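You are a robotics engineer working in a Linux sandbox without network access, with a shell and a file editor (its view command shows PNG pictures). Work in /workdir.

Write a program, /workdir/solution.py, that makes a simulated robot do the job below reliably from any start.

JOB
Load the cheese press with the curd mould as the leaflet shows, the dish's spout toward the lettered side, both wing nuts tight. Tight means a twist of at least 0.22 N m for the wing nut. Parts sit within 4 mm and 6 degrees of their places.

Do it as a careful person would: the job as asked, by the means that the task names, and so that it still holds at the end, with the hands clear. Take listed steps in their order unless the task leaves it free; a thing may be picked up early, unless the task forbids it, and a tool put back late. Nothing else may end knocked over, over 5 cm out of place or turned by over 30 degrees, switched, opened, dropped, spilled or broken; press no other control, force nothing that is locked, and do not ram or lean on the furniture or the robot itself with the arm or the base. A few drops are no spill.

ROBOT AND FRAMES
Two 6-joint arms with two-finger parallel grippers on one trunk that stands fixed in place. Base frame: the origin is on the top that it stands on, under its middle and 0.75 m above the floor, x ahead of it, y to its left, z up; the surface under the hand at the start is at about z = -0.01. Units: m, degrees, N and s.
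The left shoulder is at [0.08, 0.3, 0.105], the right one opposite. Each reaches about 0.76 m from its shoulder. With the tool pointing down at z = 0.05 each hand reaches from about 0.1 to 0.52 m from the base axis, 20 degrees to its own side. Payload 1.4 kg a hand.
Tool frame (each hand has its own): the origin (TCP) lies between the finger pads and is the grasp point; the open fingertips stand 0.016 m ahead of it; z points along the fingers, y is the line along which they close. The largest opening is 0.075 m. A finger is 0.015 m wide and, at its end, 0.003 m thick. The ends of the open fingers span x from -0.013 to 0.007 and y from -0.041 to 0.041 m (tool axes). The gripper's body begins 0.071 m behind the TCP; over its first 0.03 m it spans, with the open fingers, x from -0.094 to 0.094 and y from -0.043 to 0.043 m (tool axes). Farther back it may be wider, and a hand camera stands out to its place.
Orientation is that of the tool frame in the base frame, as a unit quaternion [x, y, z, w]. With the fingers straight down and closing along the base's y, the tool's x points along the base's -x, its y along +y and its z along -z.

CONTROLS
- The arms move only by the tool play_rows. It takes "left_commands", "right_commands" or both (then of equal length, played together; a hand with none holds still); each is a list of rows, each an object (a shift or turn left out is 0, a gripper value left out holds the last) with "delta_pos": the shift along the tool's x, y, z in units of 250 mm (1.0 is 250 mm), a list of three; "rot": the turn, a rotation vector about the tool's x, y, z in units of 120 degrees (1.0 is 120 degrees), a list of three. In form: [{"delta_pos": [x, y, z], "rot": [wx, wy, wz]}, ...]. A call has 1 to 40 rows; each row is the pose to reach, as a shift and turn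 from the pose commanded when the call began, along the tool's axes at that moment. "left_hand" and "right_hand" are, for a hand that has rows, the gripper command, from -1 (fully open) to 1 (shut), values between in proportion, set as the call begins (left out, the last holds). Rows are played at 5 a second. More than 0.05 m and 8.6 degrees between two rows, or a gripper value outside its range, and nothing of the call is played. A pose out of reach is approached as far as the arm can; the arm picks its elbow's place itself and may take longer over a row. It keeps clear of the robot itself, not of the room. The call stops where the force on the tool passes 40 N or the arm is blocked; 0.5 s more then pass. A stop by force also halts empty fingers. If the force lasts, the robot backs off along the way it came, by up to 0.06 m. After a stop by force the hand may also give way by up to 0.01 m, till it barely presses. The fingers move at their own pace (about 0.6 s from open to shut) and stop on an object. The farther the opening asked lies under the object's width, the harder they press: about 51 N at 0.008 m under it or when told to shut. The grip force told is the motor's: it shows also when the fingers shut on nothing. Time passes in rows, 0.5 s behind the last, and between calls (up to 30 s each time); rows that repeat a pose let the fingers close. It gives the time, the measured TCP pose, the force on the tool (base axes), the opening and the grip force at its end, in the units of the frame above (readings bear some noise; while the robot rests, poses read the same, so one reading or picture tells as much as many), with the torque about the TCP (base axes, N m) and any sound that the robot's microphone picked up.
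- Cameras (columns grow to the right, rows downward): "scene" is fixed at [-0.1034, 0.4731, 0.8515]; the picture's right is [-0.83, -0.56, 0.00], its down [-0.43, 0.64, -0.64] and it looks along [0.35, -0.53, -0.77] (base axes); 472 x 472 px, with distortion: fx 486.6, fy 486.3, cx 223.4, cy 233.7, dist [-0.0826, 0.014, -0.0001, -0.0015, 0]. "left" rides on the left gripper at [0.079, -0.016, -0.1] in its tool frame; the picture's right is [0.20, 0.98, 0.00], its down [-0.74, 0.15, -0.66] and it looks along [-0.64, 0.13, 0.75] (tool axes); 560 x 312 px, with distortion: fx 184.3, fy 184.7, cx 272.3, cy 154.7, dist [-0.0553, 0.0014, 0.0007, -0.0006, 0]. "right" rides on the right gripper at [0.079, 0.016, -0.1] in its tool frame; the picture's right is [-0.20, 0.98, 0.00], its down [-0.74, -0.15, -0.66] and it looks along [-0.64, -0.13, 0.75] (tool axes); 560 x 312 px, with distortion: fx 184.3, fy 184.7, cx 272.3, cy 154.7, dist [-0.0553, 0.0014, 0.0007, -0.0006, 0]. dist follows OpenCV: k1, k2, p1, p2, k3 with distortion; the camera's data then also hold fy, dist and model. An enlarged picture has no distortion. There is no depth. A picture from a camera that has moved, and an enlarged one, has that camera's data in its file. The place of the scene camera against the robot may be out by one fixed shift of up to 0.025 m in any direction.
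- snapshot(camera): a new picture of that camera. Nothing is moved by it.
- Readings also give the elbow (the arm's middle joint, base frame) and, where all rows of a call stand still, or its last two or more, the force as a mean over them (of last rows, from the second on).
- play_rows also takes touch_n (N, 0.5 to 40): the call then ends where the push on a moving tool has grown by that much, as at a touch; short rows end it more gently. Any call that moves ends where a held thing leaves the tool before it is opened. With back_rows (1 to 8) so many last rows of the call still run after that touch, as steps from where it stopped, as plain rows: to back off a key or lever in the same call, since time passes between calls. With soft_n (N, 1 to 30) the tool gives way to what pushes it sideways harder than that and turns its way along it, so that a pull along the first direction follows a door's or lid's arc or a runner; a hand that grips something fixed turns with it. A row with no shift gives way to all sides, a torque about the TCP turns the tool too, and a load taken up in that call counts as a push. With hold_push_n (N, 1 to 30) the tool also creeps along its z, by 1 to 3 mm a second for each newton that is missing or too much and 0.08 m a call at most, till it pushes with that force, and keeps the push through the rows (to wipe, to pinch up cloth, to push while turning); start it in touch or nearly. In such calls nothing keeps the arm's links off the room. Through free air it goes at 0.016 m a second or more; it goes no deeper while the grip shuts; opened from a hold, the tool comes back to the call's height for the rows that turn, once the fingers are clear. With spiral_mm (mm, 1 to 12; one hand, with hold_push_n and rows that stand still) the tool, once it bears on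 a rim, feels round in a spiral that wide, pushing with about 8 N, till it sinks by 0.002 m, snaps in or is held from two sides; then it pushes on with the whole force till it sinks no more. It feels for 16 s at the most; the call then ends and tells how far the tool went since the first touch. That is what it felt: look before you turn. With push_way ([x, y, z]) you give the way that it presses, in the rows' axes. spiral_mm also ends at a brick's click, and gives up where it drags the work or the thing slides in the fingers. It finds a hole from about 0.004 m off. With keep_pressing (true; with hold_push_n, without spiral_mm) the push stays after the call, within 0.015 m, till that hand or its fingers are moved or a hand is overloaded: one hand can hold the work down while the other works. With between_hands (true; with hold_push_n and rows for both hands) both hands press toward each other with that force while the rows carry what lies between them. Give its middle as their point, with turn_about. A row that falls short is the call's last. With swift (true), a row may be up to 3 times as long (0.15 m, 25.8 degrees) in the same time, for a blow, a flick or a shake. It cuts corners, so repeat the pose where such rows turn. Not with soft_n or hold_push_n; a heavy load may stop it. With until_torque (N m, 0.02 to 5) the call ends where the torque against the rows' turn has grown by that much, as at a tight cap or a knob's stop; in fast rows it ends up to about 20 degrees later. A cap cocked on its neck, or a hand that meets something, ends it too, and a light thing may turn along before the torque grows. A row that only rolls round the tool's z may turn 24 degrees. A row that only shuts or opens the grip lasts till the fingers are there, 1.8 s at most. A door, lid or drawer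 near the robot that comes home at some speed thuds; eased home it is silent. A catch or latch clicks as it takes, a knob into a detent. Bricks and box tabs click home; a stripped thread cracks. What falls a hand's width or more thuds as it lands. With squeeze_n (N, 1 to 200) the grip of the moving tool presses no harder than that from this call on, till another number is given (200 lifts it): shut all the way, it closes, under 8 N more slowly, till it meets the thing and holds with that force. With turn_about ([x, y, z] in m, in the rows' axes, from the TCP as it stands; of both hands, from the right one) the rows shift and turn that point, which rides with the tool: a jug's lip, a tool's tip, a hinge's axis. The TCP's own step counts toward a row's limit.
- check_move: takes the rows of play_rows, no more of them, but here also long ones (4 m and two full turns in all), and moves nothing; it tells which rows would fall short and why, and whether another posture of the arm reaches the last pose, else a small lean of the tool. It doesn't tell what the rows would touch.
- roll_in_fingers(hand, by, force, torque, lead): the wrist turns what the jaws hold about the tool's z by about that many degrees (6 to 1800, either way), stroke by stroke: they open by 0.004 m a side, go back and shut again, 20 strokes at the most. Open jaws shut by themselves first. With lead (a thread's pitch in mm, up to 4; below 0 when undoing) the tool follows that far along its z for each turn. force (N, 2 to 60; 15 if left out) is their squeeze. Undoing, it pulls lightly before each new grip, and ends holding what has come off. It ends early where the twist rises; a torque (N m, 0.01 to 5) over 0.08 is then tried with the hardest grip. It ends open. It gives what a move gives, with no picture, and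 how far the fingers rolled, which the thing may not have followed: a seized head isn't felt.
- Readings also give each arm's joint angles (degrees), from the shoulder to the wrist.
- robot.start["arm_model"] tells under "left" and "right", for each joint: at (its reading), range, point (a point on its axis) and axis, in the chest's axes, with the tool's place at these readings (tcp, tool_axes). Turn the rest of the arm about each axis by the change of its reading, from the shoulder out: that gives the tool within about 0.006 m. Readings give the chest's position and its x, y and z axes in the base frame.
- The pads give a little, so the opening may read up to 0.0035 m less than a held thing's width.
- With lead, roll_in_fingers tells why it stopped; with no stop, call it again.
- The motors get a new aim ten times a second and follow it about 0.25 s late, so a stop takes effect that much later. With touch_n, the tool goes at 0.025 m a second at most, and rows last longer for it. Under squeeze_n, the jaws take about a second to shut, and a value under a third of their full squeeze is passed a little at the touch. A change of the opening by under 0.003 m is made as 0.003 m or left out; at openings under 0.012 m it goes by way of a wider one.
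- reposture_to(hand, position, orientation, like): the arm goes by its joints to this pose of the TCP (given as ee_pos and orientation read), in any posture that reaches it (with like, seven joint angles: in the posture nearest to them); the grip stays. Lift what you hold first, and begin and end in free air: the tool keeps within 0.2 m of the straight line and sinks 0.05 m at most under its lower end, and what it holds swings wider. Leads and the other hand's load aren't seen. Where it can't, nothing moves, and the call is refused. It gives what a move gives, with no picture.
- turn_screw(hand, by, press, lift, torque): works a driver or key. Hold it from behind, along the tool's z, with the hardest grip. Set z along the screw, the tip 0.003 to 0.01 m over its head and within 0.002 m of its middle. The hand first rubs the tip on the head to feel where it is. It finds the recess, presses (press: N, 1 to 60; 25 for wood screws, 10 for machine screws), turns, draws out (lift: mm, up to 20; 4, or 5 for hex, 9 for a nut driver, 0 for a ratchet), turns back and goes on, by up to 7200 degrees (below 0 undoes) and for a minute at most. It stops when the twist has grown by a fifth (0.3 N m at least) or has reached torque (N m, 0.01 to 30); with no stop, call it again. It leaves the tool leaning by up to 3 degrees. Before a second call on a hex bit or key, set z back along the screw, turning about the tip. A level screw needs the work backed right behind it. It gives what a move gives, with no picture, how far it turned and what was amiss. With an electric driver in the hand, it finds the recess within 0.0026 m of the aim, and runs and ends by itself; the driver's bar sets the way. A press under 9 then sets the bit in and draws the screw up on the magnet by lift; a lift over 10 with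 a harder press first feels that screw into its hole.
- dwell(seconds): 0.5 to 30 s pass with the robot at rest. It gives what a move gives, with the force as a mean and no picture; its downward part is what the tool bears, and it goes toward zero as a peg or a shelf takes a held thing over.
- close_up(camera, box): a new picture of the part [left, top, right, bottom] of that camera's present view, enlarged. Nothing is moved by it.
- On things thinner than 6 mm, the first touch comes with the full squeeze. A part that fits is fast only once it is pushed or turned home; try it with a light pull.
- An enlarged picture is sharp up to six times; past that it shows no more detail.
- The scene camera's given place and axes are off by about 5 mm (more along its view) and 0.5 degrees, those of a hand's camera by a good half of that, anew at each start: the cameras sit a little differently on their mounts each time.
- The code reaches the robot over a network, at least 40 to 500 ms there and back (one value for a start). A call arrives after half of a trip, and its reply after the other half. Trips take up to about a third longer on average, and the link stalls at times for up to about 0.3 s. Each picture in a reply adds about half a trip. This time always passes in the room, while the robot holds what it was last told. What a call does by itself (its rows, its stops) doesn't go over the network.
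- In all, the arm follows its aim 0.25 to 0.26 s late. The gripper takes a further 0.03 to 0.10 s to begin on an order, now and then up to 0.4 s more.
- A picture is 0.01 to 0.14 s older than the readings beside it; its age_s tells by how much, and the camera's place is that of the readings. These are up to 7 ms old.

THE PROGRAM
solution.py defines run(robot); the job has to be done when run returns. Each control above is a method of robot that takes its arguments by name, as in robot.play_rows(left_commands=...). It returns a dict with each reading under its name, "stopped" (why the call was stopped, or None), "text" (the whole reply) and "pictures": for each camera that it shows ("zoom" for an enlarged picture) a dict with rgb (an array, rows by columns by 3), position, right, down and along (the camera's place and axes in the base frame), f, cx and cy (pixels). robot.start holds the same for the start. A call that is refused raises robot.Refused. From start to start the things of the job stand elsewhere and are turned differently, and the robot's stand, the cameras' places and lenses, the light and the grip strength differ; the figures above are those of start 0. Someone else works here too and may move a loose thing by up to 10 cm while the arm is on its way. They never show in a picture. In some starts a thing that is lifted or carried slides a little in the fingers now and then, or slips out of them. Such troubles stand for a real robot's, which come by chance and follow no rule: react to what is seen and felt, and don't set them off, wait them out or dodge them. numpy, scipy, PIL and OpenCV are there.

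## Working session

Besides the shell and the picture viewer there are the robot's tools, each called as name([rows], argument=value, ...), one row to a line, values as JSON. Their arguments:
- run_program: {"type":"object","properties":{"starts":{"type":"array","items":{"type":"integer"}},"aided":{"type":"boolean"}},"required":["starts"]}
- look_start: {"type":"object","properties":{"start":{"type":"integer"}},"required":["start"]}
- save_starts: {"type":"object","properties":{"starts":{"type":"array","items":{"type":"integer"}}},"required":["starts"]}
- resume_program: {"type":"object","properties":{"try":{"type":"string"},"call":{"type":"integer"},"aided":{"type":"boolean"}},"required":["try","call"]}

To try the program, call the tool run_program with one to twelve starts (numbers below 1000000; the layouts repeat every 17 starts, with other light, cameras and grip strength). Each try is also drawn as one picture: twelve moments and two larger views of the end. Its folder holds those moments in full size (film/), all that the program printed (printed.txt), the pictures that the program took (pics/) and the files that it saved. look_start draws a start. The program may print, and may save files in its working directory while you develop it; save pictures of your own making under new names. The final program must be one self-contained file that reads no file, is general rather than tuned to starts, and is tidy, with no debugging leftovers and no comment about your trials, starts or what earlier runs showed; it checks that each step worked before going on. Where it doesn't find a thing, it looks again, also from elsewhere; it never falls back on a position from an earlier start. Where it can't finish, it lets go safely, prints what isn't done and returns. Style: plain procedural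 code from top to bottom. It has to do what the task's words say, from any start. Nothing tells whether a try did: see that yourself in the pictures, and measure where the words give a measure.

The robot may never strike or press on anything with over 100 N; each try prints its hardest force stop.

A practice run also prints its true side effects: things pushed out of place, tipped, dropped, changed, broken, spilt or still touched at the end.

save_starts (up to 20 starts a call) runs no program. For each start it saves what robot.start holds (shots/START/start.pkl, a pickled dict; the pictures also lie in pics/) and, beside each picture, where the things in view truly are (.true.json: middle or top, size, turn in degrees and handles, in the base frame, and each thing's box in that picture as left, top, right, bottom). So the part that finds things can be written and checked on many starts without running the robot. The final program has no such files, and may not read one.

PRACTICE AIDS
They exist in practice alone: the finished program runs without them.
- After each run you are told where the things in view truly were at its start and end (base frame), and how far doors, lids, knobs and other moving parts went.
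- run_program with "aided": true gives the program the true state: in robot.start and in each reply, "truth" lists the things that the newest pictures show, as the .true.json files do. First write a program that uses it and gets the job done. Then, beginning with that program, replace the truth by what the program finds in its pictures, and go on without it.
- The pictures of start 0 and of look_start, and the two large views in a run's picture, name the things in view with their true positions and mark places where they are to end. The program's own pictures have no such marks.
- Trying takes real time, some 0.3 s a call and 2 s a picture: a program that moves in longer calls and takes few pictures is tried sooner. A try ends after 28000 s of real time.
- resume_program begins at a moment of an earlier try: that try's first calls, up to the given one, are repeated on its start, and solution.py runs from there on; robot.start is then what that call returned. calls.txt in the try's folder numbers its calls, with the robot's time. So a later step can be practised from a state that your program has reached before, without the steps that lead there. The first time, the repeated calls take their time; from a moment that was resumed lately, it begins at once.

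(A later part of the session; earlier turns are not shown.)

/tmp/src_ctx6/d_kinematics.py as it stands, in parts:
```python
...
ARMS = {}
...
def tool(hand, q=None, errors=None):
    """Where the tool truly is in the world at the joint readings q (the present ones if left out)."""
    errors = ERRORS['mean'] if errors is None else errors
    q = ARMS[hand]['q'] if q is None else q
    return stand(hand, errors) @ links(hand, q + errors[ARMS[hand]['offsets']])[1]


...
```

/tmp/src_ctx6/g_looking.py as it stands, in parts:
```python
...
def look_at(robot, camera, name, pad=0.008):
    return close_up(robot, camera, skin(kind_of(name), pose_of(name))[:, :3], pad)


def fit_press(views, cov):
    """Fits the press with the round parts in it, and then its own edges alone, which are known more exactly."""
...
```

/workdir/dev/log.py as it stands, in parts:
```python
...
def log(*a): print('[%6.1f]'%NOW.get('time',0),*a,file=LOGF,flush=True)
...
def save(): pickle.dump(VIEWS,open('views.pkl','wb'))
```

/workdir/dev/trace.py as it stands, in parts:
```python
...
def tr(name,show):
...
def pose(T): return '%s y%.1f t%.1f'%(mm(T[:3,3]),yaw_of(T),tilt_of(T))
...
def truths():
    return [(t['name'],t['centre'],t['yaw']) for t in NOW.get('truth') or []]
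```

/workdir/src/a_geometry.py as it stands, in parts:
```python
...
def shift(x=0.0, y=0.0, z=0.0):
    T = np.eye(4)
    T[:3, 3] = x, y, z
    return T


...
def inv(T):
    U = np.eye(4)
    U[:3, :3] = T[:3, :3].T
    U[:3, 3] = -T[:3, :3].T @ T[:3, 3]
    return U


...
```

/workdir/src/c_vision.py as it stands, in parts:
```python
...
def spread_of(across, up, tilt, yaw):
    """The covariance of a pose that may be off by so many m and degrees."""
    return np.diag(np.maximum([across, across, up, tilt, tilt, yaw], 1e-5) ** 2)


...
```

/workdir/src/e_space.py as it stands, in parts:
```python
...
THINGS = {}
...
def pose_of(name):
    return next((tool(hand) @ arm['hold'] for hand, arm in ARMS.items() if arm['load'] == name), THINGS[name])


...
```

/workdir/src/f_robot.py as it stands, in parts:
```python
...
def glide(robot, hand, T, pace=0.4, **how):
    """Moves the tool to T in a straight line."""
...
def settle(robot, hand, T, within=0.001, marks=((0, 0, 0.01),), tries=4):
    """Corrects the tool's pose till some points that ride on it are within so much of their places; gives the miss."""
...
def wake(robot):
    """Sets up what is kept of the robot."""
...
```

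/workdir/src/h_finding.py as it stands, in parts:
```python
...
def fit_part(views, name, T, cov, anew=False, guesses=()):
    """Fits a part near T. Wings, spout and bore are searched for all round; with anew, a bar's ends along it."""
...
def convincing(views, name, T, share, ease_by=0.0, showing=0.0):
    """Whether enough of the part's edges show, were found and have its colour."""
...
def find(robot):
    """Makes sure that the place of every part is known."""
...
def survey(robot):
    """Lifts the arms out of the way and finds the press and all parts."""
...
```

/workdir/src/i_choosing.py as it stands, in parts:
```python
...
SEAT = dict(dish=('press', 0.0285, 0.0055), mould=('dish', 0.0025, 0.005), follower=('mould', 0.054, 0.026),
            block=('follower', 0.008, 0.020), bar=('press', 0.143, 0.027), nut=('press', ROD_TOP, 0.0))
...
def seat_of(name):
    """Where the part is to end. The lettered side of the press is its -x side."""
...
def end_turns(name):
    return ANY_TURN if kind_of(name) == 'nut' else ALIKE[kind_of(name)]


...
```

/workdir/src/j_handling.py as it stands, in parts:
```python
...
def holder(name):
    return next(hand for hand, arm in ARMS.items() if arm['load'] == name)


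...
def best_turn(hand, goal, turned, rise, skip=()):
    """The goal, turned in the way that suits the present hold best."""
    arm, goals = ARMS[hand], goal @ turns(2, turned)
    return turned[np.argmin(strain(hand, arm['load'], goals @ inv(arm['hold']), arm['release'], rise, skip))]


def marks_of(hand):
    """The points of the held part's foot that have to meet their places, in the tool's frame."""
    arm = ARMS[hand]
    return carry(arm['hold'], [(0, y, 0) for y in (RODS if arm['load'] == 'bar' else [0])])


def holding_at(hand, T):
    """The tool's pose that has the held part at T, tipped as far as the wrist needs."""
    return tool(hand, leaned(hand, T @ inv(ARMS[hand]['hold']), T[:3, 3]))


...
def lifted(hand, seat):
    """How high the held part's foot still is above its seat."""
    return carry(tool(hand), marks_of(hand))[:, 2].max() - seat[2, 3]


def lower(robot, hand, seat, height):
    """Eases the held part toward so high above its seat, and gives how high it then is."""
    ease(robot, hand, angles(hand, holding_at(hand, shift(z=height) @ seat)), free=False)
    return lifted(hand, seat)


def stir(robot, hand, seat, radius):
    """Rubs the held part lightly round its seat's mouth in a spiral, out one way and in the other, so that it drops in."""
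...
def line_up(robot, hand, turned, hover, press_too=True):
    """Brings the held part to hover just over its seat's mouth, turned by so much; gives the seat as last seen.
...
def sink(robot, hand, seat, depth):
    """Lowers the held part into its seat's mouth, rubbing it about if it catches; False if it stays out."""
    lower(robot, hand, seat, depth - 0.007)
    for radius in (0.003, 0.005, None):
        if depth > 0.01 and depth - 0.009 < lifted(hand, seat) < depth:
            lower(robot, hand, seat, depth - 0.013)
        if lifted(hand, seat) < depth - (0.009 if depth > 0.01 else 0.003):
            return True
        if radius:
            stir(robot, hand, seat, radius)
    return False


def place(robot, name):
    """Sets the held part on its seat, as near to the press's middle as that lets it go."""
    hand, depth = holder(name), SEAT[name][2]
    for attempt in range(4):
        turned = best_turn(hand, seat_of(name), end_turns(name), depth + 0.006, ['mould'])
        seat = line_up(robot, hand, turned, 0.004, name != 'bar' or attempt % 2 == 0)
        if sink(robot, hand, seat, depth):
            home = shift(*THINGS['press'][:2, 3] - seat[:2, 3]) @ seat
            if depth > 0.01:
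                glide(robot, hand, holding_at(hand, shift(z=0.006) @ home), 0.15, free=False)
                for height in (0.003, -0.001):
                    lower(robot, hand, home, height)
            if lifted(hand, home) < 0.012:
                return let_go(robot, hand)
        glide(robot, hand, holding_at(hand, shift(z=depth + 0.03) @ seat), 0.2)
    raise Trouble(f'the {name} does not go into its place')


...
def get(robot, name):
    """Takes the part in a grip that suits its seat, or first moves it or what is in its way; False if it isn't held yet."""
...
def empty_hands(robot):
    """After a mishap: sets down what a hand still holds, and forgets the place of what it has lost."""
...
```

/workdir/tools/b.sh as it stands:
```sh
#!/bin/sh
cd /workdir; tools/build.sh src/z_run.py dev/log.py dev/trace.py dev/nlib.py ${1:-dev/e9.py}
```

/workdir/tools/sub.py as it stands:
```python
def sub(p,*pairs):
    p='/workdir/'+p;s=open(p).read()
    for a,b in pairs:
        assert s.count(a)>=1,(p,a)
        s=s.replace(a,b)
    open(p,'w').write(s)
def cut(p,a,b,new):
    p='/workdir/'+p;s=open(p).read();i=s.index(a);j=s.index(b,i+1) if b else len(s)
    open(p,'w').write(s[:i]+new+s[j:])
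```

```bash
cd /workdir && grep -n CHECKPOINT runs/032_start31/log.txt; awk '/CHECKPOINT block/{f=1} f' runs/032_start31/log.txt | cut -c1-170 | head -90; python3 tools/ev_bias.py bar '032_start*'
```

```text
178:[ 236.1] CHECKPOINT dish call 98
236:[ 309.3] CHECKPOINT mould call 133
318:[ 459.9] CHECKPOINT follower call 185
389:[ 536.0] CHECKPOINT block call 224
839:[1481.5] CHECKPOINT bar call 570
1023:[1945.0] CHECKPOINT first nut call 706
1202:[2385.1] CHECKPOINT second nut call 840
[ 536.0] CHECKPOINT block call 224
[ 536.0]  best_grip bar 4.8 right b-20 o60
[ 539.5]  jaws right 0.060 -> 0.0601 0N call 226
[ 539.5]  permitted right True
[ 546.7]   travel right q[-11. -18. 120.  58.  87.  -6.] miss [-0.8 -1.1 -1.2 -0.   0.8  0.1]
[ 546.7]    fit_part #108 bar share 0.82 step [-6.1 -9.3 -1.8 -1.2  1.1 -0.5]
[ 546.7]   observe bar True [ -35.9 -353.6   -0.2] y87.9 t0.0
[ 552.1]   settle right off 2.0 [ 1.6  0.5  1.5  0.2 -0.2  0.2]
[ 552.1]    fit_part #109 bar share 0.83 step [ 1.4 -0.6  0.  -0.  -0.1  0.1]
[ 552.1]   observe bar True [ -35.2 -353.9    0. ] y88.0 t0.0
[ 554.8]    glide right True miss [-2.1 -1.9 -2.5 -0.1  0.7 -0.1] F[1. 1. 2.]
[ 554.8]   settle right off 3.3 [-2.1 -1.9 -2.5 -0.1  0.7 -0.1]
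[ 554.8]    fit_part #110 bar share 0.76 step [ 0.6 -2.3 -0.7 -0.2 -0.1 -0.1]
[ 554.8]   observe bar True [ -35.  -355.1   -0.1] y88.0 t0.0
[ 556.3]    glide right True miss [-0.9 -0.  -0.6  0.1  0.3 -0. ] F[0. 1. 2.]
[ 556.3]   settle right off 1.0 [-0.9 -0.  -0.6  0.1  0.3 -0. ]
[ 558.1]   glide right True miss [-1.2  0.5 -0.9 -0.   0.1  0.1] F[ 0. -0.  2.]
[ 563.0]   settle right off 0.7 [-0.7 -0.  -0.1 -0.3 -0.1  0.2]
[ 563.0]    fit_part #111 bar share 0.65 step [ 0.9  0.5 -0.2  0.  -0.1  0.1]
[ 563.0]   observe bar True [ -34.6 -354.8   -0.1] y88.1 t0.0
[ 565.0]   jaws right 0.000 -> 0.0373 56N call 237
[ 567.5]   glide right True miss [-1.4 -0.2 -1.7  0.   0.3 -0.2] F[-0.  0. -3.]
[ 567.5]    fit_part #112 bar share 0.58 step [ 0.3  0.1 -0.   0.2 -0.3 -0.2]
[ 567.5]   check_hold True part [ -35.9 -355.7   38.3] y87.7 t0.3
[ 567.5]  take bar True
[ 567.5]  lookout [42.5 19.  -0.   6.5 -5.5 -0. ]
[ 575.0]  travel right q[ 49.  37.  35.  85.  79. -37.] miss [-3.8  1.7 -0.2 -0.1  0.3  0.2]
[ 575.0]   fit_part #113,114 bar share 0.62 step [ 0.  -0.2  0.2 -0.  -0.1 -0.1]
[ 575.0]  check_hold True part [ 38.2  21.4 200. ] y-179.9 t8.3
[ 575.0]   fit_press #115,113,114 press share 0.43 step [-11.3  12.3  -0.2   1.6   1.    0.3]
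[ 575.0]   fit_press #115,113,114 press share 0.43 step [-0.1  0.4 -1.1  0.2 -0.1  0.1]
[ 575.0]  sight_press True [ 0.1 -0.5 -0.9  1.3  0.8 -1. ]
[ 575.0]  lookout [42.5 19.  -0.   5.  -4.2  0. ]
[ 579.5]  glide right True miss [-2.1  0.6  0.2 -0.2 -0.  -0.1] F[-1. -1. -1.]
[ 579.5]   fit_part #116,117 bar share 0.59 step [-0.   0.2 -0.2  0.1  0.1  0.1]
[ 579.5]  check_hold True part [ 39.9  20.7 192.1] y180.0 t6.4
[ 579.5]   fit_press #118,116,117 press share 0.44 step [-1.3 -0.5  0.7 -0.   0.  -0.2]
[ 579.5]  sight_press True [ 0.1 -0.3 -1.   1.2  0.7 -1.2]
[ 583.3]  glide right True miss [-0.1  0.7 -7.  -0.8  0.7  0.1] F[4. 5. 3.]
[ 583.3]  settle right off 1.9 [-0.4  0.3  2.5  0.4 -0.2  0.1]
[ 583.3]   fit_part #119 bar share 0.61 step [ 0.1 -0.3  0.1  0.  -0.  -0.1]
[ 583.3]  check_hold True part [ -0.2   0.1 185.5] y180.0 t0.5
[ 583.3]   fit_press #120,119 press share 0.52 step [-0.4  0.8  2.3 -0.3 -0.5  0.6]
[ 583.3]  sight_press True [-0.4 -0.5 -0.2  0.7  0.3 -1. ]
[ 586.0]   glide right True miss [ 0.5  1.3 -0.9 -0.2 -0.   0. ] F[4. 4. 3.]
[ 600.8]  settle right off 0.9 [ 0.  -0.5 -1.  -0.1  0.1  0.1]
[ 600.8]   fit_part #121 bar share 0.58 step [-0.   0.2 -0.2  0.3 -0.1  0.1]
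[ 600.8]  check_hold True part [ -0.   -0.3 172.9] y-179.9 t0.2
[ 600.8]   fit_press #122,121 press share 0.59 step [ 0.9 -0.5  0.9 -0.3 -0.1 -0.1]
[ 600.8]  sight_press True [-0.4 -0.8  0.7  0.   0.1 -1.1]
[ 616.8]  settle right off 0.6 [ 0.3 -0.1 -0.5 -0.1  0.1 -0.1]
[ 616.8]   fit_part #123 bar share 0.63 step [ 0.   0.1 -0.1  0.1  0.   0. ]
[ 616.8]  check_hold True part [  0.2  -0.  173.5] y179.9 t0.1
[ 616.8]   fit_press #124,123 press share 0.59 step [ 1.1 -1.2  0.5 -0.3 -0.  -0.2]
[ 616.8]  sight_press True [-0.3 -1.1  1.3 -0.4 -0.1 -1.1]
[ 622.8]   ease right miss [-0.8  0.8  7.7  1.1 -0.5  0.1] F[2. 3. 5.]
[ 630.7]   stir [ 2.3  1.3 27.6  1.  -0.5 -0.2] F[-3. -1. -1.]
[ 644.2]   stir [ 3.9  2.6 27.8  1.4 -0.8 -0.1] F[2. 3. 2.]
[ 644.2]  sink False lifted 30.1 of 27
[ 646.7]  glide right True miss [-0.6  0.8 -2.1 -0.5  0.2  0.2] F[ 1. -1. -2.]
[ 646.7]  lookout [42.5 19.  -0.   6.9 -5.8  0. ]
[ 648.8]  travel right q[ 51.  36.  36.  84.  79. -36.] miss [ 2.2 -1.  -1.2 -0.   0.1 -0.4]
[ 648.8]   fit_part #125,126 bar share 0.61 step [ 0.  -0.5  0.7 -1.2 -0.3 -0.1]
[ 648.8]  check_hold True part [ 44.1  18.5 199.6] y179.6 t8.3
[ 648.8]   fit_press #127,125,126 press share 0.45 step [-0.4 -0.7 -5.   0.2  0.6 -0.6]
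[ 648.8]  sight_press True [ 0.2 -1.2  0.6  0.1  0.4 -1.4]
[ 648.8]  lookout [42.5 19.  -0.   5.  -4.2  0. ]
[ 652.3]  glide right True miss [ 2.1 -0.6  1.1  0.  -0.5 -0. ] F[-0.  1.  0.]
[ 652.3]   fit_part #128,129 bar share 0.58 step [-0.   0.3 -0.2  0.   0.1  0.1]
[ 652.3]  check_hold True part [ 44.2  19.8 192.8] y-180.0 t6.8
[ 652.3]   fit_press #130,128,129 press share 0.41 step [ 1.1  1.4  2.2  0.3 -0.  -0. ]
[ 652.3]  sight_press True [ 0.3 -1.1  0.8  0.1  0.6 -1.3]
[ 656.0]  glide right True miss [-2.1 -0.4 -7.1 -1.1  0.6  0.4] F[5. 5. 3.]
[ 665.9]  settle right off 0.7 [ 0.5  0.  -0.4 -0.  -0.   0.1]
[ 665.9]   fit_part #131 bar share 0.64 step [ 0.1 -0.2  0.1  0.1 -0.1 -0.1]
[ 665.9]  check_hold True part [  0.7  -0.2 182.8] y180.0 t0.1
[ 667.7]   glide right True miss [-1.2  0.3 -6.7 -1.1  0.7  0.1] F[5. 5. 4.]
[ 682.5]  settle right off 3.7 [ 1.1  1.4  3.9  1.  -0.4  0.1]
[ 682.5]   fit_part #132 bar share 0.65 step [ 0.1 -0.1 -0.2  0.3 -0.1  0. ]
[ 682.5]  check_hold True part [  1.3   1.6 177.3] y-179.9 t1.4
[ 697.8]  settle right off 1.1 [-0.2  0.8  0.4  0.3  0.   0.1]
[ 697.8]   fit_part #133 bar share 0.57 step [-0.1  0.3 -0.1  0.1  0.1  0. ]
[ 697.8]   fit_part #134 bar share 0.59 step [-0.1 -1.2  0.1  0.5  0.1  0.1]
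[ 697.8]  check_hold True part [ -0.3  -0.4 174.4] y-179.7 t0.8
[ 703.7]   ease right miss [-1.  -0.3 11.   1.5 -0.6  0.3] F[-1. -1.  4.]
[ 711.7]   stir [ 1.6  0.4 31.   1.1 -0.6 -0.4] F[-0.  1.  2.]
[ 725.2]   stir [ 3.   2.1 31.1  1.3 -0.8 -0.2] F[-2. -2. -1.]
[ 725.2]  sink False lifted 33.2 of 27
[ 727.3]  glide right True miss [ 0.2 -0.3  1.6 -0.3 -0.4  0.4] F[-2. -2. -4.]
[ 727.3]  lookout [42.  -1.  -0.   5.2 -4.6  0. ]
/032_start1 #156[ 0.4 -1.3 -3.2] y-0.5
032_start18 #156[ 1.2 -1.6 -3.6] y-0.3
032_start19 #125[-0.1  1.7 -1. ] y0.3
032_start20 #107[ 0.8 -0.2 -0.8] y-0.7
032_start22 #122[-0.6  0.9  2.6] y-0.5
032_start26 #119[ 1.  -0.9 -0.2] y-1.0
032_start29 #98[0.8 0.3 1.6] y-0.1
/032_start3 #113[ 1.  -1.9 -0.6] y-0.9
032_start31 #233[ 3.  -3.9 -0.5] y0.8
032_start33 #162[ 0.6  1.1 -2.1] y0.1
/032_start5 #111[-0.5  2.2 -0.5] y-0.0
```

```bash
cd /workdir && sed -n 1,125p src/e_space.py; grep -n "bar" src/b_shapes.py; cat dev/nlib.py | head -30; cat dev/d3.py
```

```text
# ---------------------------------------------------------------- room to move
# A solid is a frame and an upright prism in it: the half sides a and b of its
# plan, the radius by which that is rounded outward, and its height.

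THINGS = {}
BULK = dict(
    press=[(shift(), 0.07, 0.13, 0, 0.034), (shift(), 0.012, 0.155, 0, 0.008)]
    + [(shift(y=y), 0, 0, 0.004, ROD_TOP) for y in RODS],
    dish=[(shift(), 0, 0, 0.058, 0.02), (shift(0.073, 0, 0.011), 0.015, 0.011, 0, 0.009)],
    mould=[(shift(), 0, 0, 0.0425, 0.08)],
    follower=[(shift(), 0, 0, 0.038, 0.008), (shift(), 0, 0, 0.011, 0.028)],
    block=[(shift(), 0, 0, 0.024, 0.05)],
    bar=[(shift(), 0.019, 0.12, 0, 0.018)],
    nut=[(shift(), 0, 0, 0.012, 0.013), (shift(z=0.003), 0.0195, 0, 0.002, 0.0205)],
    leaflet=[(BOARD @ shift(0.03), 0.035, 0.215, 0, 0.3), (shift(0.095), 0.1, 0.215, 0, 0.01)])
BULK.update({kind: [(T @ frame, *sizes) for frame, *sizes in BULK[kind.split('-')[0]]] for kind, T in FALLEN.items()})
PARTS = ('dish', 'mould', 'follower', 'block', 'bar', 'first nut', 'second nut')
PLACED = []


def kind_of(name):
    return name.split()[-1]


def standing(name):
    return name.split('-')[0]


def pose_of(name):
    return next((tool(hand) @ arm['hold'] for hand, arm in ARMS.items() if arm['load'] == name), THINGS[name])


def height_of(name):
    return skin(kind_of(name), np.eye(4))[:, 2].max()


def beam(p, q, radius):
    """A round solid from p to q."""
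    z = unit(np.subtract(q, p))
    x = unit(np.cross(z, (0.1, 1.0, 0.01)))
    T = shift(*p)
    T[:3, :3] = np.c_[x, np.cross(z, x), z]
    return T, 0, 0, radius, np.linalg.norm(np.subtract(q, p))


def arm_beams(hand, q=None):
    q = ARMS[hand]['q'] if q is None else q
    places = carry(stand(hand), links(hand, q + ERRORS['mean'][ARMS[hand]['offsets']])[0])
    ends = carry(tool(hand, q), [(-0.044, 0, -0.2), (-0.044, 0, -0.09), (-0.02, 0, -0.03), (-0.09, 0, -0.078),
                                 (0.005, 0, -0.078), (0.1, 0, -0.11)])
    return [beam(places[0], places[1], 0.045), beam(places[1] + 0.02 * UP, places[2], 0.05),
            beam(places[2], places[3], 0.045), beam(ends[0], ends[1], 0.04), beam(ends[1], ends[2], 0.05),
            beam(ends[3], ends[4], 0.045), beam(ends[1], ends[5], 0.015)]


def fixtures(more=0.0):
    """The camera's pole and the arms' feet, their upright parts thicker by more."""
    here = stand()
    found = [(here @ shift(z=-0.01), 0, 0, 0.058, 0.055), beam(*carry(here, [(0, 0, 0), (-0.01, 0, 0.12)]), 0.04),
             beam(*carry(here, [(0, 0, 0.05), (-0.1, 0, 0.6)]), 0.035 + more)]
    for hand in HANDS:
        foot = here @ shift(*ARMS[hand]['foot'], -0.01)
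        found += [(foot, 0.037, 0.1, 0, 0.028), (foot, 0, 0, 0.048 + more, 0.15)]
    return found


def solids(hand=None, skip=()):
    """Everything that the hand must keep clear of, but for the things in skip."""
    found = fixtures(0.01) + [beam for other in HANDS if hand not in (None, other) for beam in arm_beams(other)]
    if 'table' not in skip:
        found.append((shift(z=-0.1), 2, 2, 0, 0.1))
    for name, T in THINGS.items():
        if name not in skip:
            found += [(T @ frame, *sizes) for frame, *sizes in BULK[kind_of(name)]]
    return found


def distance(P, obstacles):
    """How far each of the points lies outside the solids."""
    result = np.full(P.shape[:-1], 1.0, np.float32)
    P = P.astype(np.float32)
    for T, a, b, radius, height in obstacles:
        U = inv(T).astype(np.float32)
        x, y, z = (P @ U[k, :3] + U[k, 3] for k in range(3))
        x, y = np.abs(x) - a, np.abs(y) - b
        side = np.hypot(np.maximum(x, 0), np.maximum(y, 0)) + np.minimum(np.maximum(x, y), 0) - radius
        end = np.maximum(-z, z - height)
        result = np.minimum(result, np.hypot(np.maximum(side, 0), np.maximum(end, 0)) + np.minimum(np.maximum(side, end), 0))
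    return result


def finger_balls(opening):
    half = [(0.0005, 0.0015, 0.012, 0.004), (0.002, 0.002, 0.002, 0.005), (-0.009, 0.001, 0.001, 0.005),
            (0.001, 0.003, -0.013, 0.007), (-0.02, 0.002, -0.014, 0.006), (-0.002, 0.006, -0.031, 0.01),
            (-0.033, 0.003, -0.031, 0.008), (-0.006, 0.011, -0.052, 0.014), (-0.05, 0.003, -0.049, 0.01),
            (-0.075, 0.003, -0.058, 0.01)]
    return np.array([(x, s * (opening / 2 + y), z, r) for x, y, z, r in half for s in (1, -1)])


def body_balls(hand):
    eye = ARMS[hand]['mount'][:3, 3]
    return np.array([(x, y, -0.077, 0.014) for x in np.linspace(-0.082, -0.005, 5) for y in (-0.031, -0.01, 0.01, 0.031)]
                    + [(-0.045, 0, z, 0.033) for z in (-0.11, -0.14, -0.17)]
                    + [(x, eye[1] * (x + 0.02) / 0.1, -0.113, 0.012) for x in (-0.005, 0.015, 0.035, 0.055, 0.072)]
                    + [(0.088, eye[1], -0.11, 0.02)])


def skin(kind, T):
    """Points, as balls without a radius, all over a part at pose T."""
    points = []
    for frame, a, b, radius, height in BULK[kind]:
        plan = np.array([(u, v) for u in np.linspace(-a - radius, a + radius, int((a + radius) / 0.011) + 2)
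                         for v in np.linspace(-b - radius, b + radius, int((b + radius) / 0.011) + 2)])
        core = np.clip(plan, (-a, -b), (a, b))
        plan = core + unit(plan - core) * np.minimum(np.linalg.norm(plan - core, axis=1, keepdims=True), radius)
        points += [carry(frame, np.c_[plan, np.full(len(plan), z)]) for z in np.linspace(0, height, int(height / 0.04) + 2)]
    points = carry(T, np.vstack(points))
    return np.c_[points, np.zeros(len(points))]


def ball_room(T, balls, obstacles):
    """For each tool pose T, the least room that the balls riding on it leave."""
    P = balls[:, :3] @ np.swapaxes(T[..., :3, :3], -1, -2) + T[..., None, :3, 3]
    return (distance(P, obstacles) - balls[:, 3]).min(-1)

95:    bar=shape(
def nut_truth():
    return [(t['yaw'],t['tilt'],t['foot_top_z'][0]) for t in NOW.get('truth') or [] if t['name']=='wing nut' and t['centre'][2]>.05]
def W(h): return 'F%s M%s o%.1f'%(np.round(NOW[h+'_contact_force']),np.round(NOW[h+'_wrist_torque'],2),ARMS[h]['opening']*1e3)
tr('on_rod',lambda r,robot,h,n,*a:'%s %s %s'%(r,pose(inv(THINGS['press'])@THINGS[n]),nut_truth()))
tr('start_thread',lambda r,robot,n:'%s'%r)
tr('screw_down',lambda r,robot,n,s,most:'%s %s at %.0f'%(n,r,TURNED[n]))
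tr('best_stroke',lambda r,n,short:'%s b%.0f mid %.0f half %.0f'%r)
tr('twist',lambda r,h:W(h))
tr('nip',lambda r,robot,n:'%s %.2f'%(n,r))
tr('permitted',lambda r,robot,h,T:'%s %s'%(h,r))
def run(robot):
    try:
        wake(robot);survey(robot)
        rng=np.random.default_rng(int(abs(robot.start['left_ee_pos'][2])*1e5))
        for name in ('first nut','second nut')*4:
            try:
                if name not in THINGS: continue
                home=THINGS[name]
                c,hand,G,o=best_grip(name,home,[0.0],False)
                bearings_taken(robot,hand);jaws(robot,hand,o)
                if not take(robot,name,hand,G,o): empty_hands(robot);find(robot);continue
                h=rng.uniform(.10,.135)
                glide(robot,hand,shift(z=h-.04)@tool(hand),.8)
                q=ARMS[hand]['q'].copy();q[0]+=rng.choice([-8,8])
                drive(robot,hand,[q],.8,**{hand+'_hand':1-2*(ARMS[hand]['opening']+.006)/WIDEST})
                ARMS[hand].update(load=None,sag=ARMS[hand]['light'])
                note(robot.dwell(seconds=2));snapshot(robot,hand)
                log('DROP',name,round(h,2),[(t['tilt'],mm(np.array(t['centre'])-home[:3,3]).round(0).tolist()) for t in NOW['truth'] if kind_of(name) in t['name']])
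                forget(name);find(robot)
            except Trouble: pass
        for hand in HANDS: park(robot,hand)
        snapshot(robot,'scene');checkpoint('dropped')
        log('BEFORE',[(t['name'],t['tilt'],t['centre']) for t in NOW['truth'] if 'nut' in t['name'] or 'block' in t['name']])
        for k in range(7):
            try:
                empty_hands(robot);find(robot)
                log('FOUND',[(n,pose(T)) for n,T in THINGS.items() if 'nut' in n or 'block' in n])
                if not any('-' in n for n in THINGS): break
                get(robot,'dish')
            except Trouble as t:
                if 'nowhere' in str(t): break
        withdraw(robot);snapshot(robot,'scene')
        log('AFTER',[(t['name'],t['tilt'],t['centre']) for t in NOW['truth'] if 'nut' in t['name'] or 'block' in t['name']])
    except Exception: log(traceback.format_exc())
    save()
```

```bash
cd /workdir && python3 - <<'E'
import sys;sys.path.insert(0,'tools')
from sub import *
sub('src/j_handling.py',
("""    for radius in (0.003, 0.005, None):
        if depth > 0.01 and depth - 0.009 < lifted(hand, seat) < depth:
            lower(robot, hand, seat, depth - 0.013)
        if lifted(hand, seat) < depth - (0.009 if depth > 0.01 else 0.003):
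            return True
        if radius:
            stir(robot, hand, seat, radius)
    return False
""","""    for radius, dip in ((0.003, 0.003), (0.005, 0.002), (None, 0.001)):
        if depth > 0.01 and depth - 0.009 < lifted(hand, seat) < depth:
            lower(robot, hand, seat, depth - 0.013)
        if lifted(hand, seat) < depth - (0.009 if depth > 0.01 else dip):
            return True
        if radius:
            stir(robot, hand, seat, radius)
    return False


def shift_bar(robot, hand, seat, depth):
    \"\"\"Lines the bar up anew by the scene camera when it has caught on the rods' ends; False if that doesn't show it.\"\"\"
    T = shift(z=depth - lifted(hand, seat)) @ pose_of('bar')
    views = [look_at(robot, 'scene', 'press', 0.02)]
    press = fit_press(views, spread_of(0.001, 0.001, 0.4, 0.3))[0]
    views = [look_at(robot, 'scene', 'bar', 0.015)]
    fit, share, _ = fit_part(views, 'bar', press @ inv(THINGS['press']) @ T, spread_of(0.004, 0.0007, 0.7, 1.5))
    if not convincing(views, 'bar', fit, share, 0.2):
        return False
    ARMS[hand]['hold'] = inv(tool(hand)) @ THINGS['press'] @ inv(press) @ fit
    glide(robot, hand, shift(z=0.006) @ tool(hand), 0.2, free=False)
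    return settle(robot, hand, holding_at(hand, shift(z=depth + 0.004) @ seat), 0.0008, marks_of(hand), 3) < 0.003
"""),
("        if sink(robot, hand, seat, depth):\n","        if sink(robot, hand, seat, depth) or name == 'bar' and shift_bar(robot, hand, seat, depth) and sink(robot, hand, seat, depth):\n"))
E
cat >> dev/trace.py <<'E'
tr('shift_bar',lambda r,robot,h,*a:'%s %s %s'%(r,pose(inv(THINGS['press'])@pose_of('bar')),[t for t in truths() if 'bar' in t[0]]))
E
cat > dev/b1.py <<'E'
def run(robot):
    try:
        wake(robot);survey(robot)
        rng=np.random.default_rng(int(abs(robot.start['left_ee_pos'][2])*1e5))
        for k in range(6):
            try:
                empty_hands(robot);find(robot)
                if get(robot,'bar'): break
            except Trouble: pass
        hand,depth=holder('bar'),SEAT['bar'][2]
        for k in range(3):
            turned=best_turn(hand,seat_of('bar'),end_turns('bar'),depth+.006,['mould'])
            seat=line_up(robot,hand,turned,.004)
            a=rng.uniform(0,6.28);bad=shift(.007*np.cos(a),.007*np.sin(a))@seat
            settle(robot,hand,holding_at(hand,shift(z=depth+.004)@bad),.0008,marks_of(hand),2)
            lower(robot,hand,bad,depth-.007);stir(robot,hand,bad,.0015)
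            log('RESTING',round(1e3*lifted(hand,seat),1),pose(inv(THINGS['press'])@pose_of('bar')))
            if lifted(hand,seat)>depth-.004 and shift_bar(robot,hand,seat,depth):
                look_at(robot,'scene','bar');log('HOVER',[t for t in truths() if 'bar' in t[0]])
                log('RESULT',sink(robot,hand,seat,depth))
                look_at(robot,'scene','bar');log('END',[t for t in truths() if 'bar' in t[0]])
            glide(robot,hand,holding_at(hand,shift(z=depth+.03)@seat),.2)
    except Exception: log(traceback.format_exc())
    save()
E
tools/b.sh dev/b1.py
```

```text
(no output)
```

run_program(starts=[31,33,30,5,1,18,3,7,9,11], aided=true)

```text
start 31: the program ran to its end; ended at 431 s after 172 calls; force stops 0; side effects: curd bar is still touched; picture: runs/033_start31/film.png
truly, at the start (base frame, m): whey dish middle [0.407, 0.375, 0.005], turned 44.0 degrees; curd mould middle [0.403, 0.202, 0.035], turned 90.0 degrees; follower plate middle [0.416, -0.012, 0.009], turned 60.0 degrees; pressure block middle [0.032, -0.123, 0.02], turned 11.0 degrees; press bar middle [0.255, -0.346, 0.004], turned -4.0 degrees; wing nut middle [0.392, -0.185, 0.007], turned 37.0 degrees; cheese press leaflet middle [0.624, -0.076, 0.128], turned -87.0 degrees
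truly, at the end (base frame, m): whey dish middle [0.407, 0.375, 0.005], turned 44.0 degrees; curd mould middle [0.403, 0.202, 0.035], turned 90.0 degrees; follower plate middle [0.416, -0.012, 0.009], turned 60.0 degrees; pressure block middle [0.032, -0.123, 0.02], turned 11.0 degrees; press bar middle [0.302, 0.008, 0.206], turned 88.0 degrees; wing nut middle [0.193, -0.18, 0.007], turned -123.0 degrees; wing nut middle [0.392, -0.185, 0.007], turned 37.0 degrees; cheese press leaflet middle [0.624, -0.076, 0.128], turned -87.0 degrees

start 33: the program ran to its end; ended at 438 s after 179 calls; force stops 0; side effects: curd bar is still touched; picture: runs/033_start33/film.png
truly, at the start (base frame, m): whey dish middle [0.235, 0.25, 0.007], turned 158.0 degrees; curd mould middle [0.464, 0.056, 0.037], turned 36.0 degrees; follower plate middle [0.442, -0.161, 0.011], turned 12.0 degrees; pressure block middle [0.135, 0.031, 0.022], turned 27.0 degrees; press bar middle [0.249, -0.243, 0.006], turned 167.0 degrees; wing nut middle [0.261, -0.151, 0.009], turned 7.0 degrees; wing nut middle [0.211, -0.008, 0.009], turned -73.0 degrees; cheese press leaflet middle [0.662, 0.053, 0.13], turned -87.0 degrees
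truly, at the end (base frame, m): whey dish middle [0.235, 0.25, 0.007], turned 158.0 degrees; curd mould middle [0.464, 0.056, 0.037], turned 36.0 degrees; follower plate middle [0.442, -0.161, 0.011], turned 12.0 degrees; pressure block middle [0.135, 0.031, 0.022], turned 27.0 degrees; press bar middle [0.299, 0.029, 0.211], turned -88.0 degrees; wing nut middle [0.261, -0.151, 0.009], turned 7.0 degrees; wing nut middle [0.211, -0.008, 0.009], turned -73.0 degrees; cheese press leaflet middle [0.662, 0.053, 0.13], turned -87.0 degrees

start 30: the program ran to its end; ended at 411 s after 170 calls; force stops 0; side effects: curd bar is still touched; picture: runs/033_start30/film.png
truly, at the start (base frame, m): whey dish middle [0.331, 0.332, 0.003], turned -107.0 degrees; curd mould middle [0.161, 0.111, 0.033], turned -86.0 degrees; follower plate middle [0.465, 0.102, 0.007], turned 107.0 degrees; pressure block middle [0.43, -0.315, 0.018], turned -12.0 degrees; press bar middle [0.421, -0.119, 0.002], turned 95.0 degrees; wing nut middle [0.064, -0.147, 0.005], turned -165.0 degrees; wing nut middle [0.321, -0.222, 0.005], turned 47.0 degrees; cheese press leaflet middle [0.659, 0.11, 0.126], turned -89.0 degrees
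truly, at the end (base frame, m): whey dish middle [0.331, 0.332, 0.003], turned -107.0 degrees; curd mould middle [0.161, 0.111, 0.033], turned -86.0 degrees; follower plate middle [0.465, 0.102, 0.007], turned 107.0 degrees; pressure block middle [0.43, -0.315, 0.018], turned -12.0 degrees; press bar middle [0.308, 0.036, 0.207], turned 92.0 degrees; wing nut middle [0.064, -0.147, 0.005], turned -165.0 degrees; wing nut middle [0.321, -0.222, 0.005], turned 47.0 degrees; cheese press leaflet middle [0.659, 0.11, 0.126], turned -89.0 degrees

start 5: the program ran to its end; ended at 329 s after 143 calls; force stops 0; side effects: curd bar is still touched; picture: runs/033_start5/film.png
truly, at the start (base frame, m): whey dish middle [0.176, 0.524, 0.005], turned 10.0 degrees; curd mould middle [0.41, 0.303, 0.035], turned 160.0 degrees; follower plate middle [0.041, 0.109, 0.009], turned 34.0 degrees; pressure block middle [0.203, 0.071, 0.02], turned -91.0 degrees; press bar middle [0.337, -0.072, 0.004], turned 55.0 degrees; wing nut middle [0.145, 0.236, 0.006], turned -63.0 degrees; wing nut middle [0.348, 0.134, 0.006], turned 21.0 degrees; cheese press leaflet middle [0.611, 0.364, 0.127], turned -90.0 degrees
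truly, at the end (base frame, m): whey dish middle [0.176, 0.524, 0.005], turned 10.0 degrees; curd mould middle [0.41, 0.303, 0.035], turned 160.0 degrees; follower plate middle [0.041, 0.109, 0.009], turned 34.0 degrees; pressure block middle [0.203, 0.071, 0.02], turned -91.0 degrees; press bar middle [0.272, 0.308, 0.204], turned -97.0 degrees; wing nut middle [0.145, 0.236, 0.006], turned -63.0 degrees; wing nut middle [0.348, 0.134, 0.006], turned 21.0 degrees; cheese press leaflet middle [0.611, 0.364, 0.127], turned -90.0 degrees

start 1: the program ran to its end; ended at 493 s after 182 calls; force stops 0; side effects: curd bar is still touched; picture: runs/033_start1/film.png
truly, at the start (base frame, m): whey dish middle [0.192, 0.458, 0.009], turned 132.0 degrees; curd mould middle [0.208, 0.275, 0.039], turned 108.0 degrees; follower plate middle [0.412, 0.059, 0.013], turned 13.0 degrees; pressure block middle [0.138, -0.126, 0.024], turned -136.0 degrees; press bar middle [0.431, -0.197, 0.008], turned 6.0 degrees; wing nut middle [0.443, 0.232, 0.011], turned -82.0 degrees; wing nut middle [0.606, -0.011, 0.011], turned -149.0 degrees; cheese press leaflet middle [0.653, 0.266, 0.132], turned -97.0 degrees
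truly, at the end (base frame, m): whey dish middle [0.192, 0.458, 0.009], turned 132.0 degrees; curd mould middle [0.208, 0.275, 0.039], turned 108.0 degrees; follower plate middle [0.412, 0.059, 0.013], turned 13.0 degrees; pressure block middle [0.138, -0.126, 0.024], turned -136.0 degrees; press bar middle [0.323, 0.25, 0.208], turned -95.0 degrees; wing nut middle [0.443, 0.232, 0.011], turned -82.0 degrees; wing nut middle [0.606, -0.011, 0.011], turned -149.0 degrees; cheese press leaflet middle [0.653, 0.266, 0.132], turned -97.0 degrees

start 18: the program ran to its end; ended at 498 s after 192 calls; force stops 0; side effects: curd bar is still touched; picture: runs/033_start18/film.png
truly, at the start (base frame, m): whey dish middle [0.192, 0.458, 0.009], turned 132.0 degrees; curd mould middle [0.208, 0.275, 0.039], turned 108.0 degrees; follower plate middle [0.412, 0.059, 0.013], turned 13.0 degrees; pressure block middle [0.138, -0.126, 0.024], turned -136.0 degrees; press bar middle [0.431, -0.197, 0.008], turned 6.0 degrees; wing nut middle [0.443, 0.232, 0.011], turned -82.0 degrees; wing nut middle [0.606, -0.011, 0.011], turned -149.0 degrees; cheese press leaflet middle [0.653, 0.266, 0.132], turned -97.0 degrees
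truly, at the end (base frame, m): whey dish middle [0.192, 0.458, 0.009], turned 132.0 degrees; curd mould middle [0.208, 0.275, 0.039], turned 108.0 degrees; follower plate middle [0.412, 0.059, 0.013], turned 13.0 degrees; pressure block middle [0.138, -0.126, 0.024], turned -136.0 degrees; press bar middle [0.323, 0.253, 0.21], turned 86.0 degrees; wing nut middle [0.443, 0.232, 0.011], turned -82.0 degrees; wing nut middle [0.606, -0.011, 0.011], turned -149.0 degrees; cheese press leaflet middle [0.653, 0.266, 0.132], turned -97.0 degrees

start 3: the program ran to its end; ended at 428 s after 150 calls; force stops 0; side effects: curd bar is still touched; picture: runs/033_start3/film.png
truly, at the start (base frame, m): whey dish middle [0.345, 0.063, 0.008], turned -79.0 degrees; curd mould middle [0.397, -0.259, 0.038], turned -1.0 degrees; follower plate middle [0.423, -0.554, 0.012], turned -107.0 degrees; pressure block middle [0.381, -0.451, 0.023], turned 60.0 degrees; press bar middle [0.029, -0.546, 0.007], turned -89.0 degrees; wing nut middle [0.367, -0.7, 0.01], turned 50.0 degrees; wing nut middle [0.182, -0.682, 0.01], turned 103.0 degrees
truly, at the end (base frame, m): whey dish middle [0.345, 0.063, 0.008], turned -79.0 degrees; curd mould middle [0.397, -0.259, 0.038], turned -1.0 degrees; follower plate middle [0.423, -0.554, 0.012], turned -107.0 degrees; pressure block middle [0.381, -0.451, 0.023], turned 60.0 degrees; press bar middle [0.262, -0.291, 0.206], turned 90.0 degrees; wing nut middle [0.367, -0.7, 0.01], turned 50.0 degrees; wing nut middle [0.182, -0.682, 0.01], turned 103.0 degrees; cheese press leaflet middle [0.627, -0.33, 0.131], turned -90.0 degrees

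start 7: the program ran to its end; ended at 321 s after 142 calls; force stops 0; side effects: curd bar is still touched; picture: runs/033_start7/film.png
truly, at the start (base frame, m): whey dish middle [0.169, 0.162, 0.003], turned 117.0 degrees; curd mould middle [0.147, -0.024, 0.033], turned -171.0 degrees; follower plate middle [0.427, -0.233, 0.007], turned 83.0 degrees; pressure block middle [0.141, -0.406, 0.018], turned 8.0 degrees; press bar middle [0.517, -0.414, 0.002], turned 166.0 degrees; wing nut middle [0.106, -0.16, 0.005], turned -55.0 degrees; wing nut middle [0.174, -0.18, 0.005], turned -103.0 degrees; cheese press leaflet middle [0.629, -0.056, 0.126], turned -85.0 degrees
truly, at the end (base frame, m): whey dish middle [0.169, 0.162, 0.003], turned 117.0 degrees; curd mould middle [0.147, -0.024, 0.033], turned -171.0 degrees; follower plate middle [0.427, -0.233, 0.007], turned 83.0 degrees; pressure block middle [0.141, -0.406, 0.018], turned 8.0 degrees; press bar middle [0.306, -0.095, 0.2], turned -87.0 degrees; wing nut middle [0.106, -0.16, 0.005], turned -55.0 degrees; wing nut middle [0.174, -0.18, 0.005], turned -103.0 degrees; cheese press leaflet middle [0.629, -0.056, 0.126], turned -85.0 degrees

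start 9: the program ran to its end; ended at 395 s after 156 calls; force stops 0; side effects: curd bar is still touched; picture: runs/033_start9/film.png
truly, at the start (base frame, m): whey dish middle [0.268, 0.385, 0.007], turned -104.0 degrees; curd mould middle [0.404, 0.231, 0.037], turned -8.0 degrees; follower plate middle [0.158, 0.162, 0.011], turned -61.0 degrees; pressure block middle [0.452, -0.141, 0.022], turned -19.0 degrees; press bar middle [0.398, -0.293, 0.006], turned -138.0 degrees; wing nut middle [0.32, -0.112, 0.008], turned 109.0 degrees; wing nut middle [0.137, -0.003, 0.008], turned 156.0 degrees; cheese press leaflet middle [0.602, 0.217, 0.129], turned -76.0 degrees
truly, at the end (base frame, m): whey dish middle [0.268, 0.385, 0.007], turned -104.0 degrees; curd mould middle [0.404, 0.231, 0.037], turned -8.0 degrees; follower plate middle [0.158, 0.162, 0.011], turned -61.0 degrees; pressure block middle [0.452, -0.141, 0.022], turned -19.0 degrees; press bar middle [0.293, 0.108, 0.216], turned -83.0 degrees; wing nut middle [0.32, -0.112, 0.008], turned 109.0 degrees; wing nut middle [0.137, -0.003, 0.008], turned 156.0 degrees; cheese press leaflet middle [0.602, 0.217, 0.129], turned -76.0 degrees

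start 11: the program ran to its end; ended at 455 s after 171 calls; force stops 0; side effects: curd bar is still touched; picture: runs/033_start11/film.png
truly, at the start (base frame, m): whey dish middle [0.296, 0.28, 0.0], turned -126.0 degrees; curd mould middle [0.151, 0.051, 0.03], turned 113.0 degrees; follower plate middle [0.13, -0.117, 0.004], turned -88.0 degrees; pressure block middle [0.332, -0.166, 0.015], turned 48.0 degrees; press bar middle [0.465, -0.113, -0.001], turned 62.0 degrees; wing nut middle [0.208, -0.378, 0.002], turned -30.0 degrees; wing nut middle [0.265, -0.231, 0.002], turned 80.0 degrees; cheese press leaflet middle [0.662, 0.064, 0.123], turned -92.0 degrees
truly, at the end (base frame, m): whey dish middle [0.296, 0.28, 0.0], turned -126.0 degrees; curd mould middle [0.151, 0.051, 0.03], turned 113.0 degrees; follower plate middle [0.13, -0.117, 0.004], turned -88.0 degrees; pressure block middle [0.332, -0.166, 0.015], turned 48.0 degrees; press bar middle [0.301, 0.02, 0.203], turned 89.0 degrees; wing nut middle [0.208, -0.378, 0.002], turned -30.0 degrees; wing nut middle [0.265, -0.231, 0.002], turned 80.0 degrees; cheese press leaflet middle [0.662, 0.064, 0.123], turned -92.0 degrees
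```

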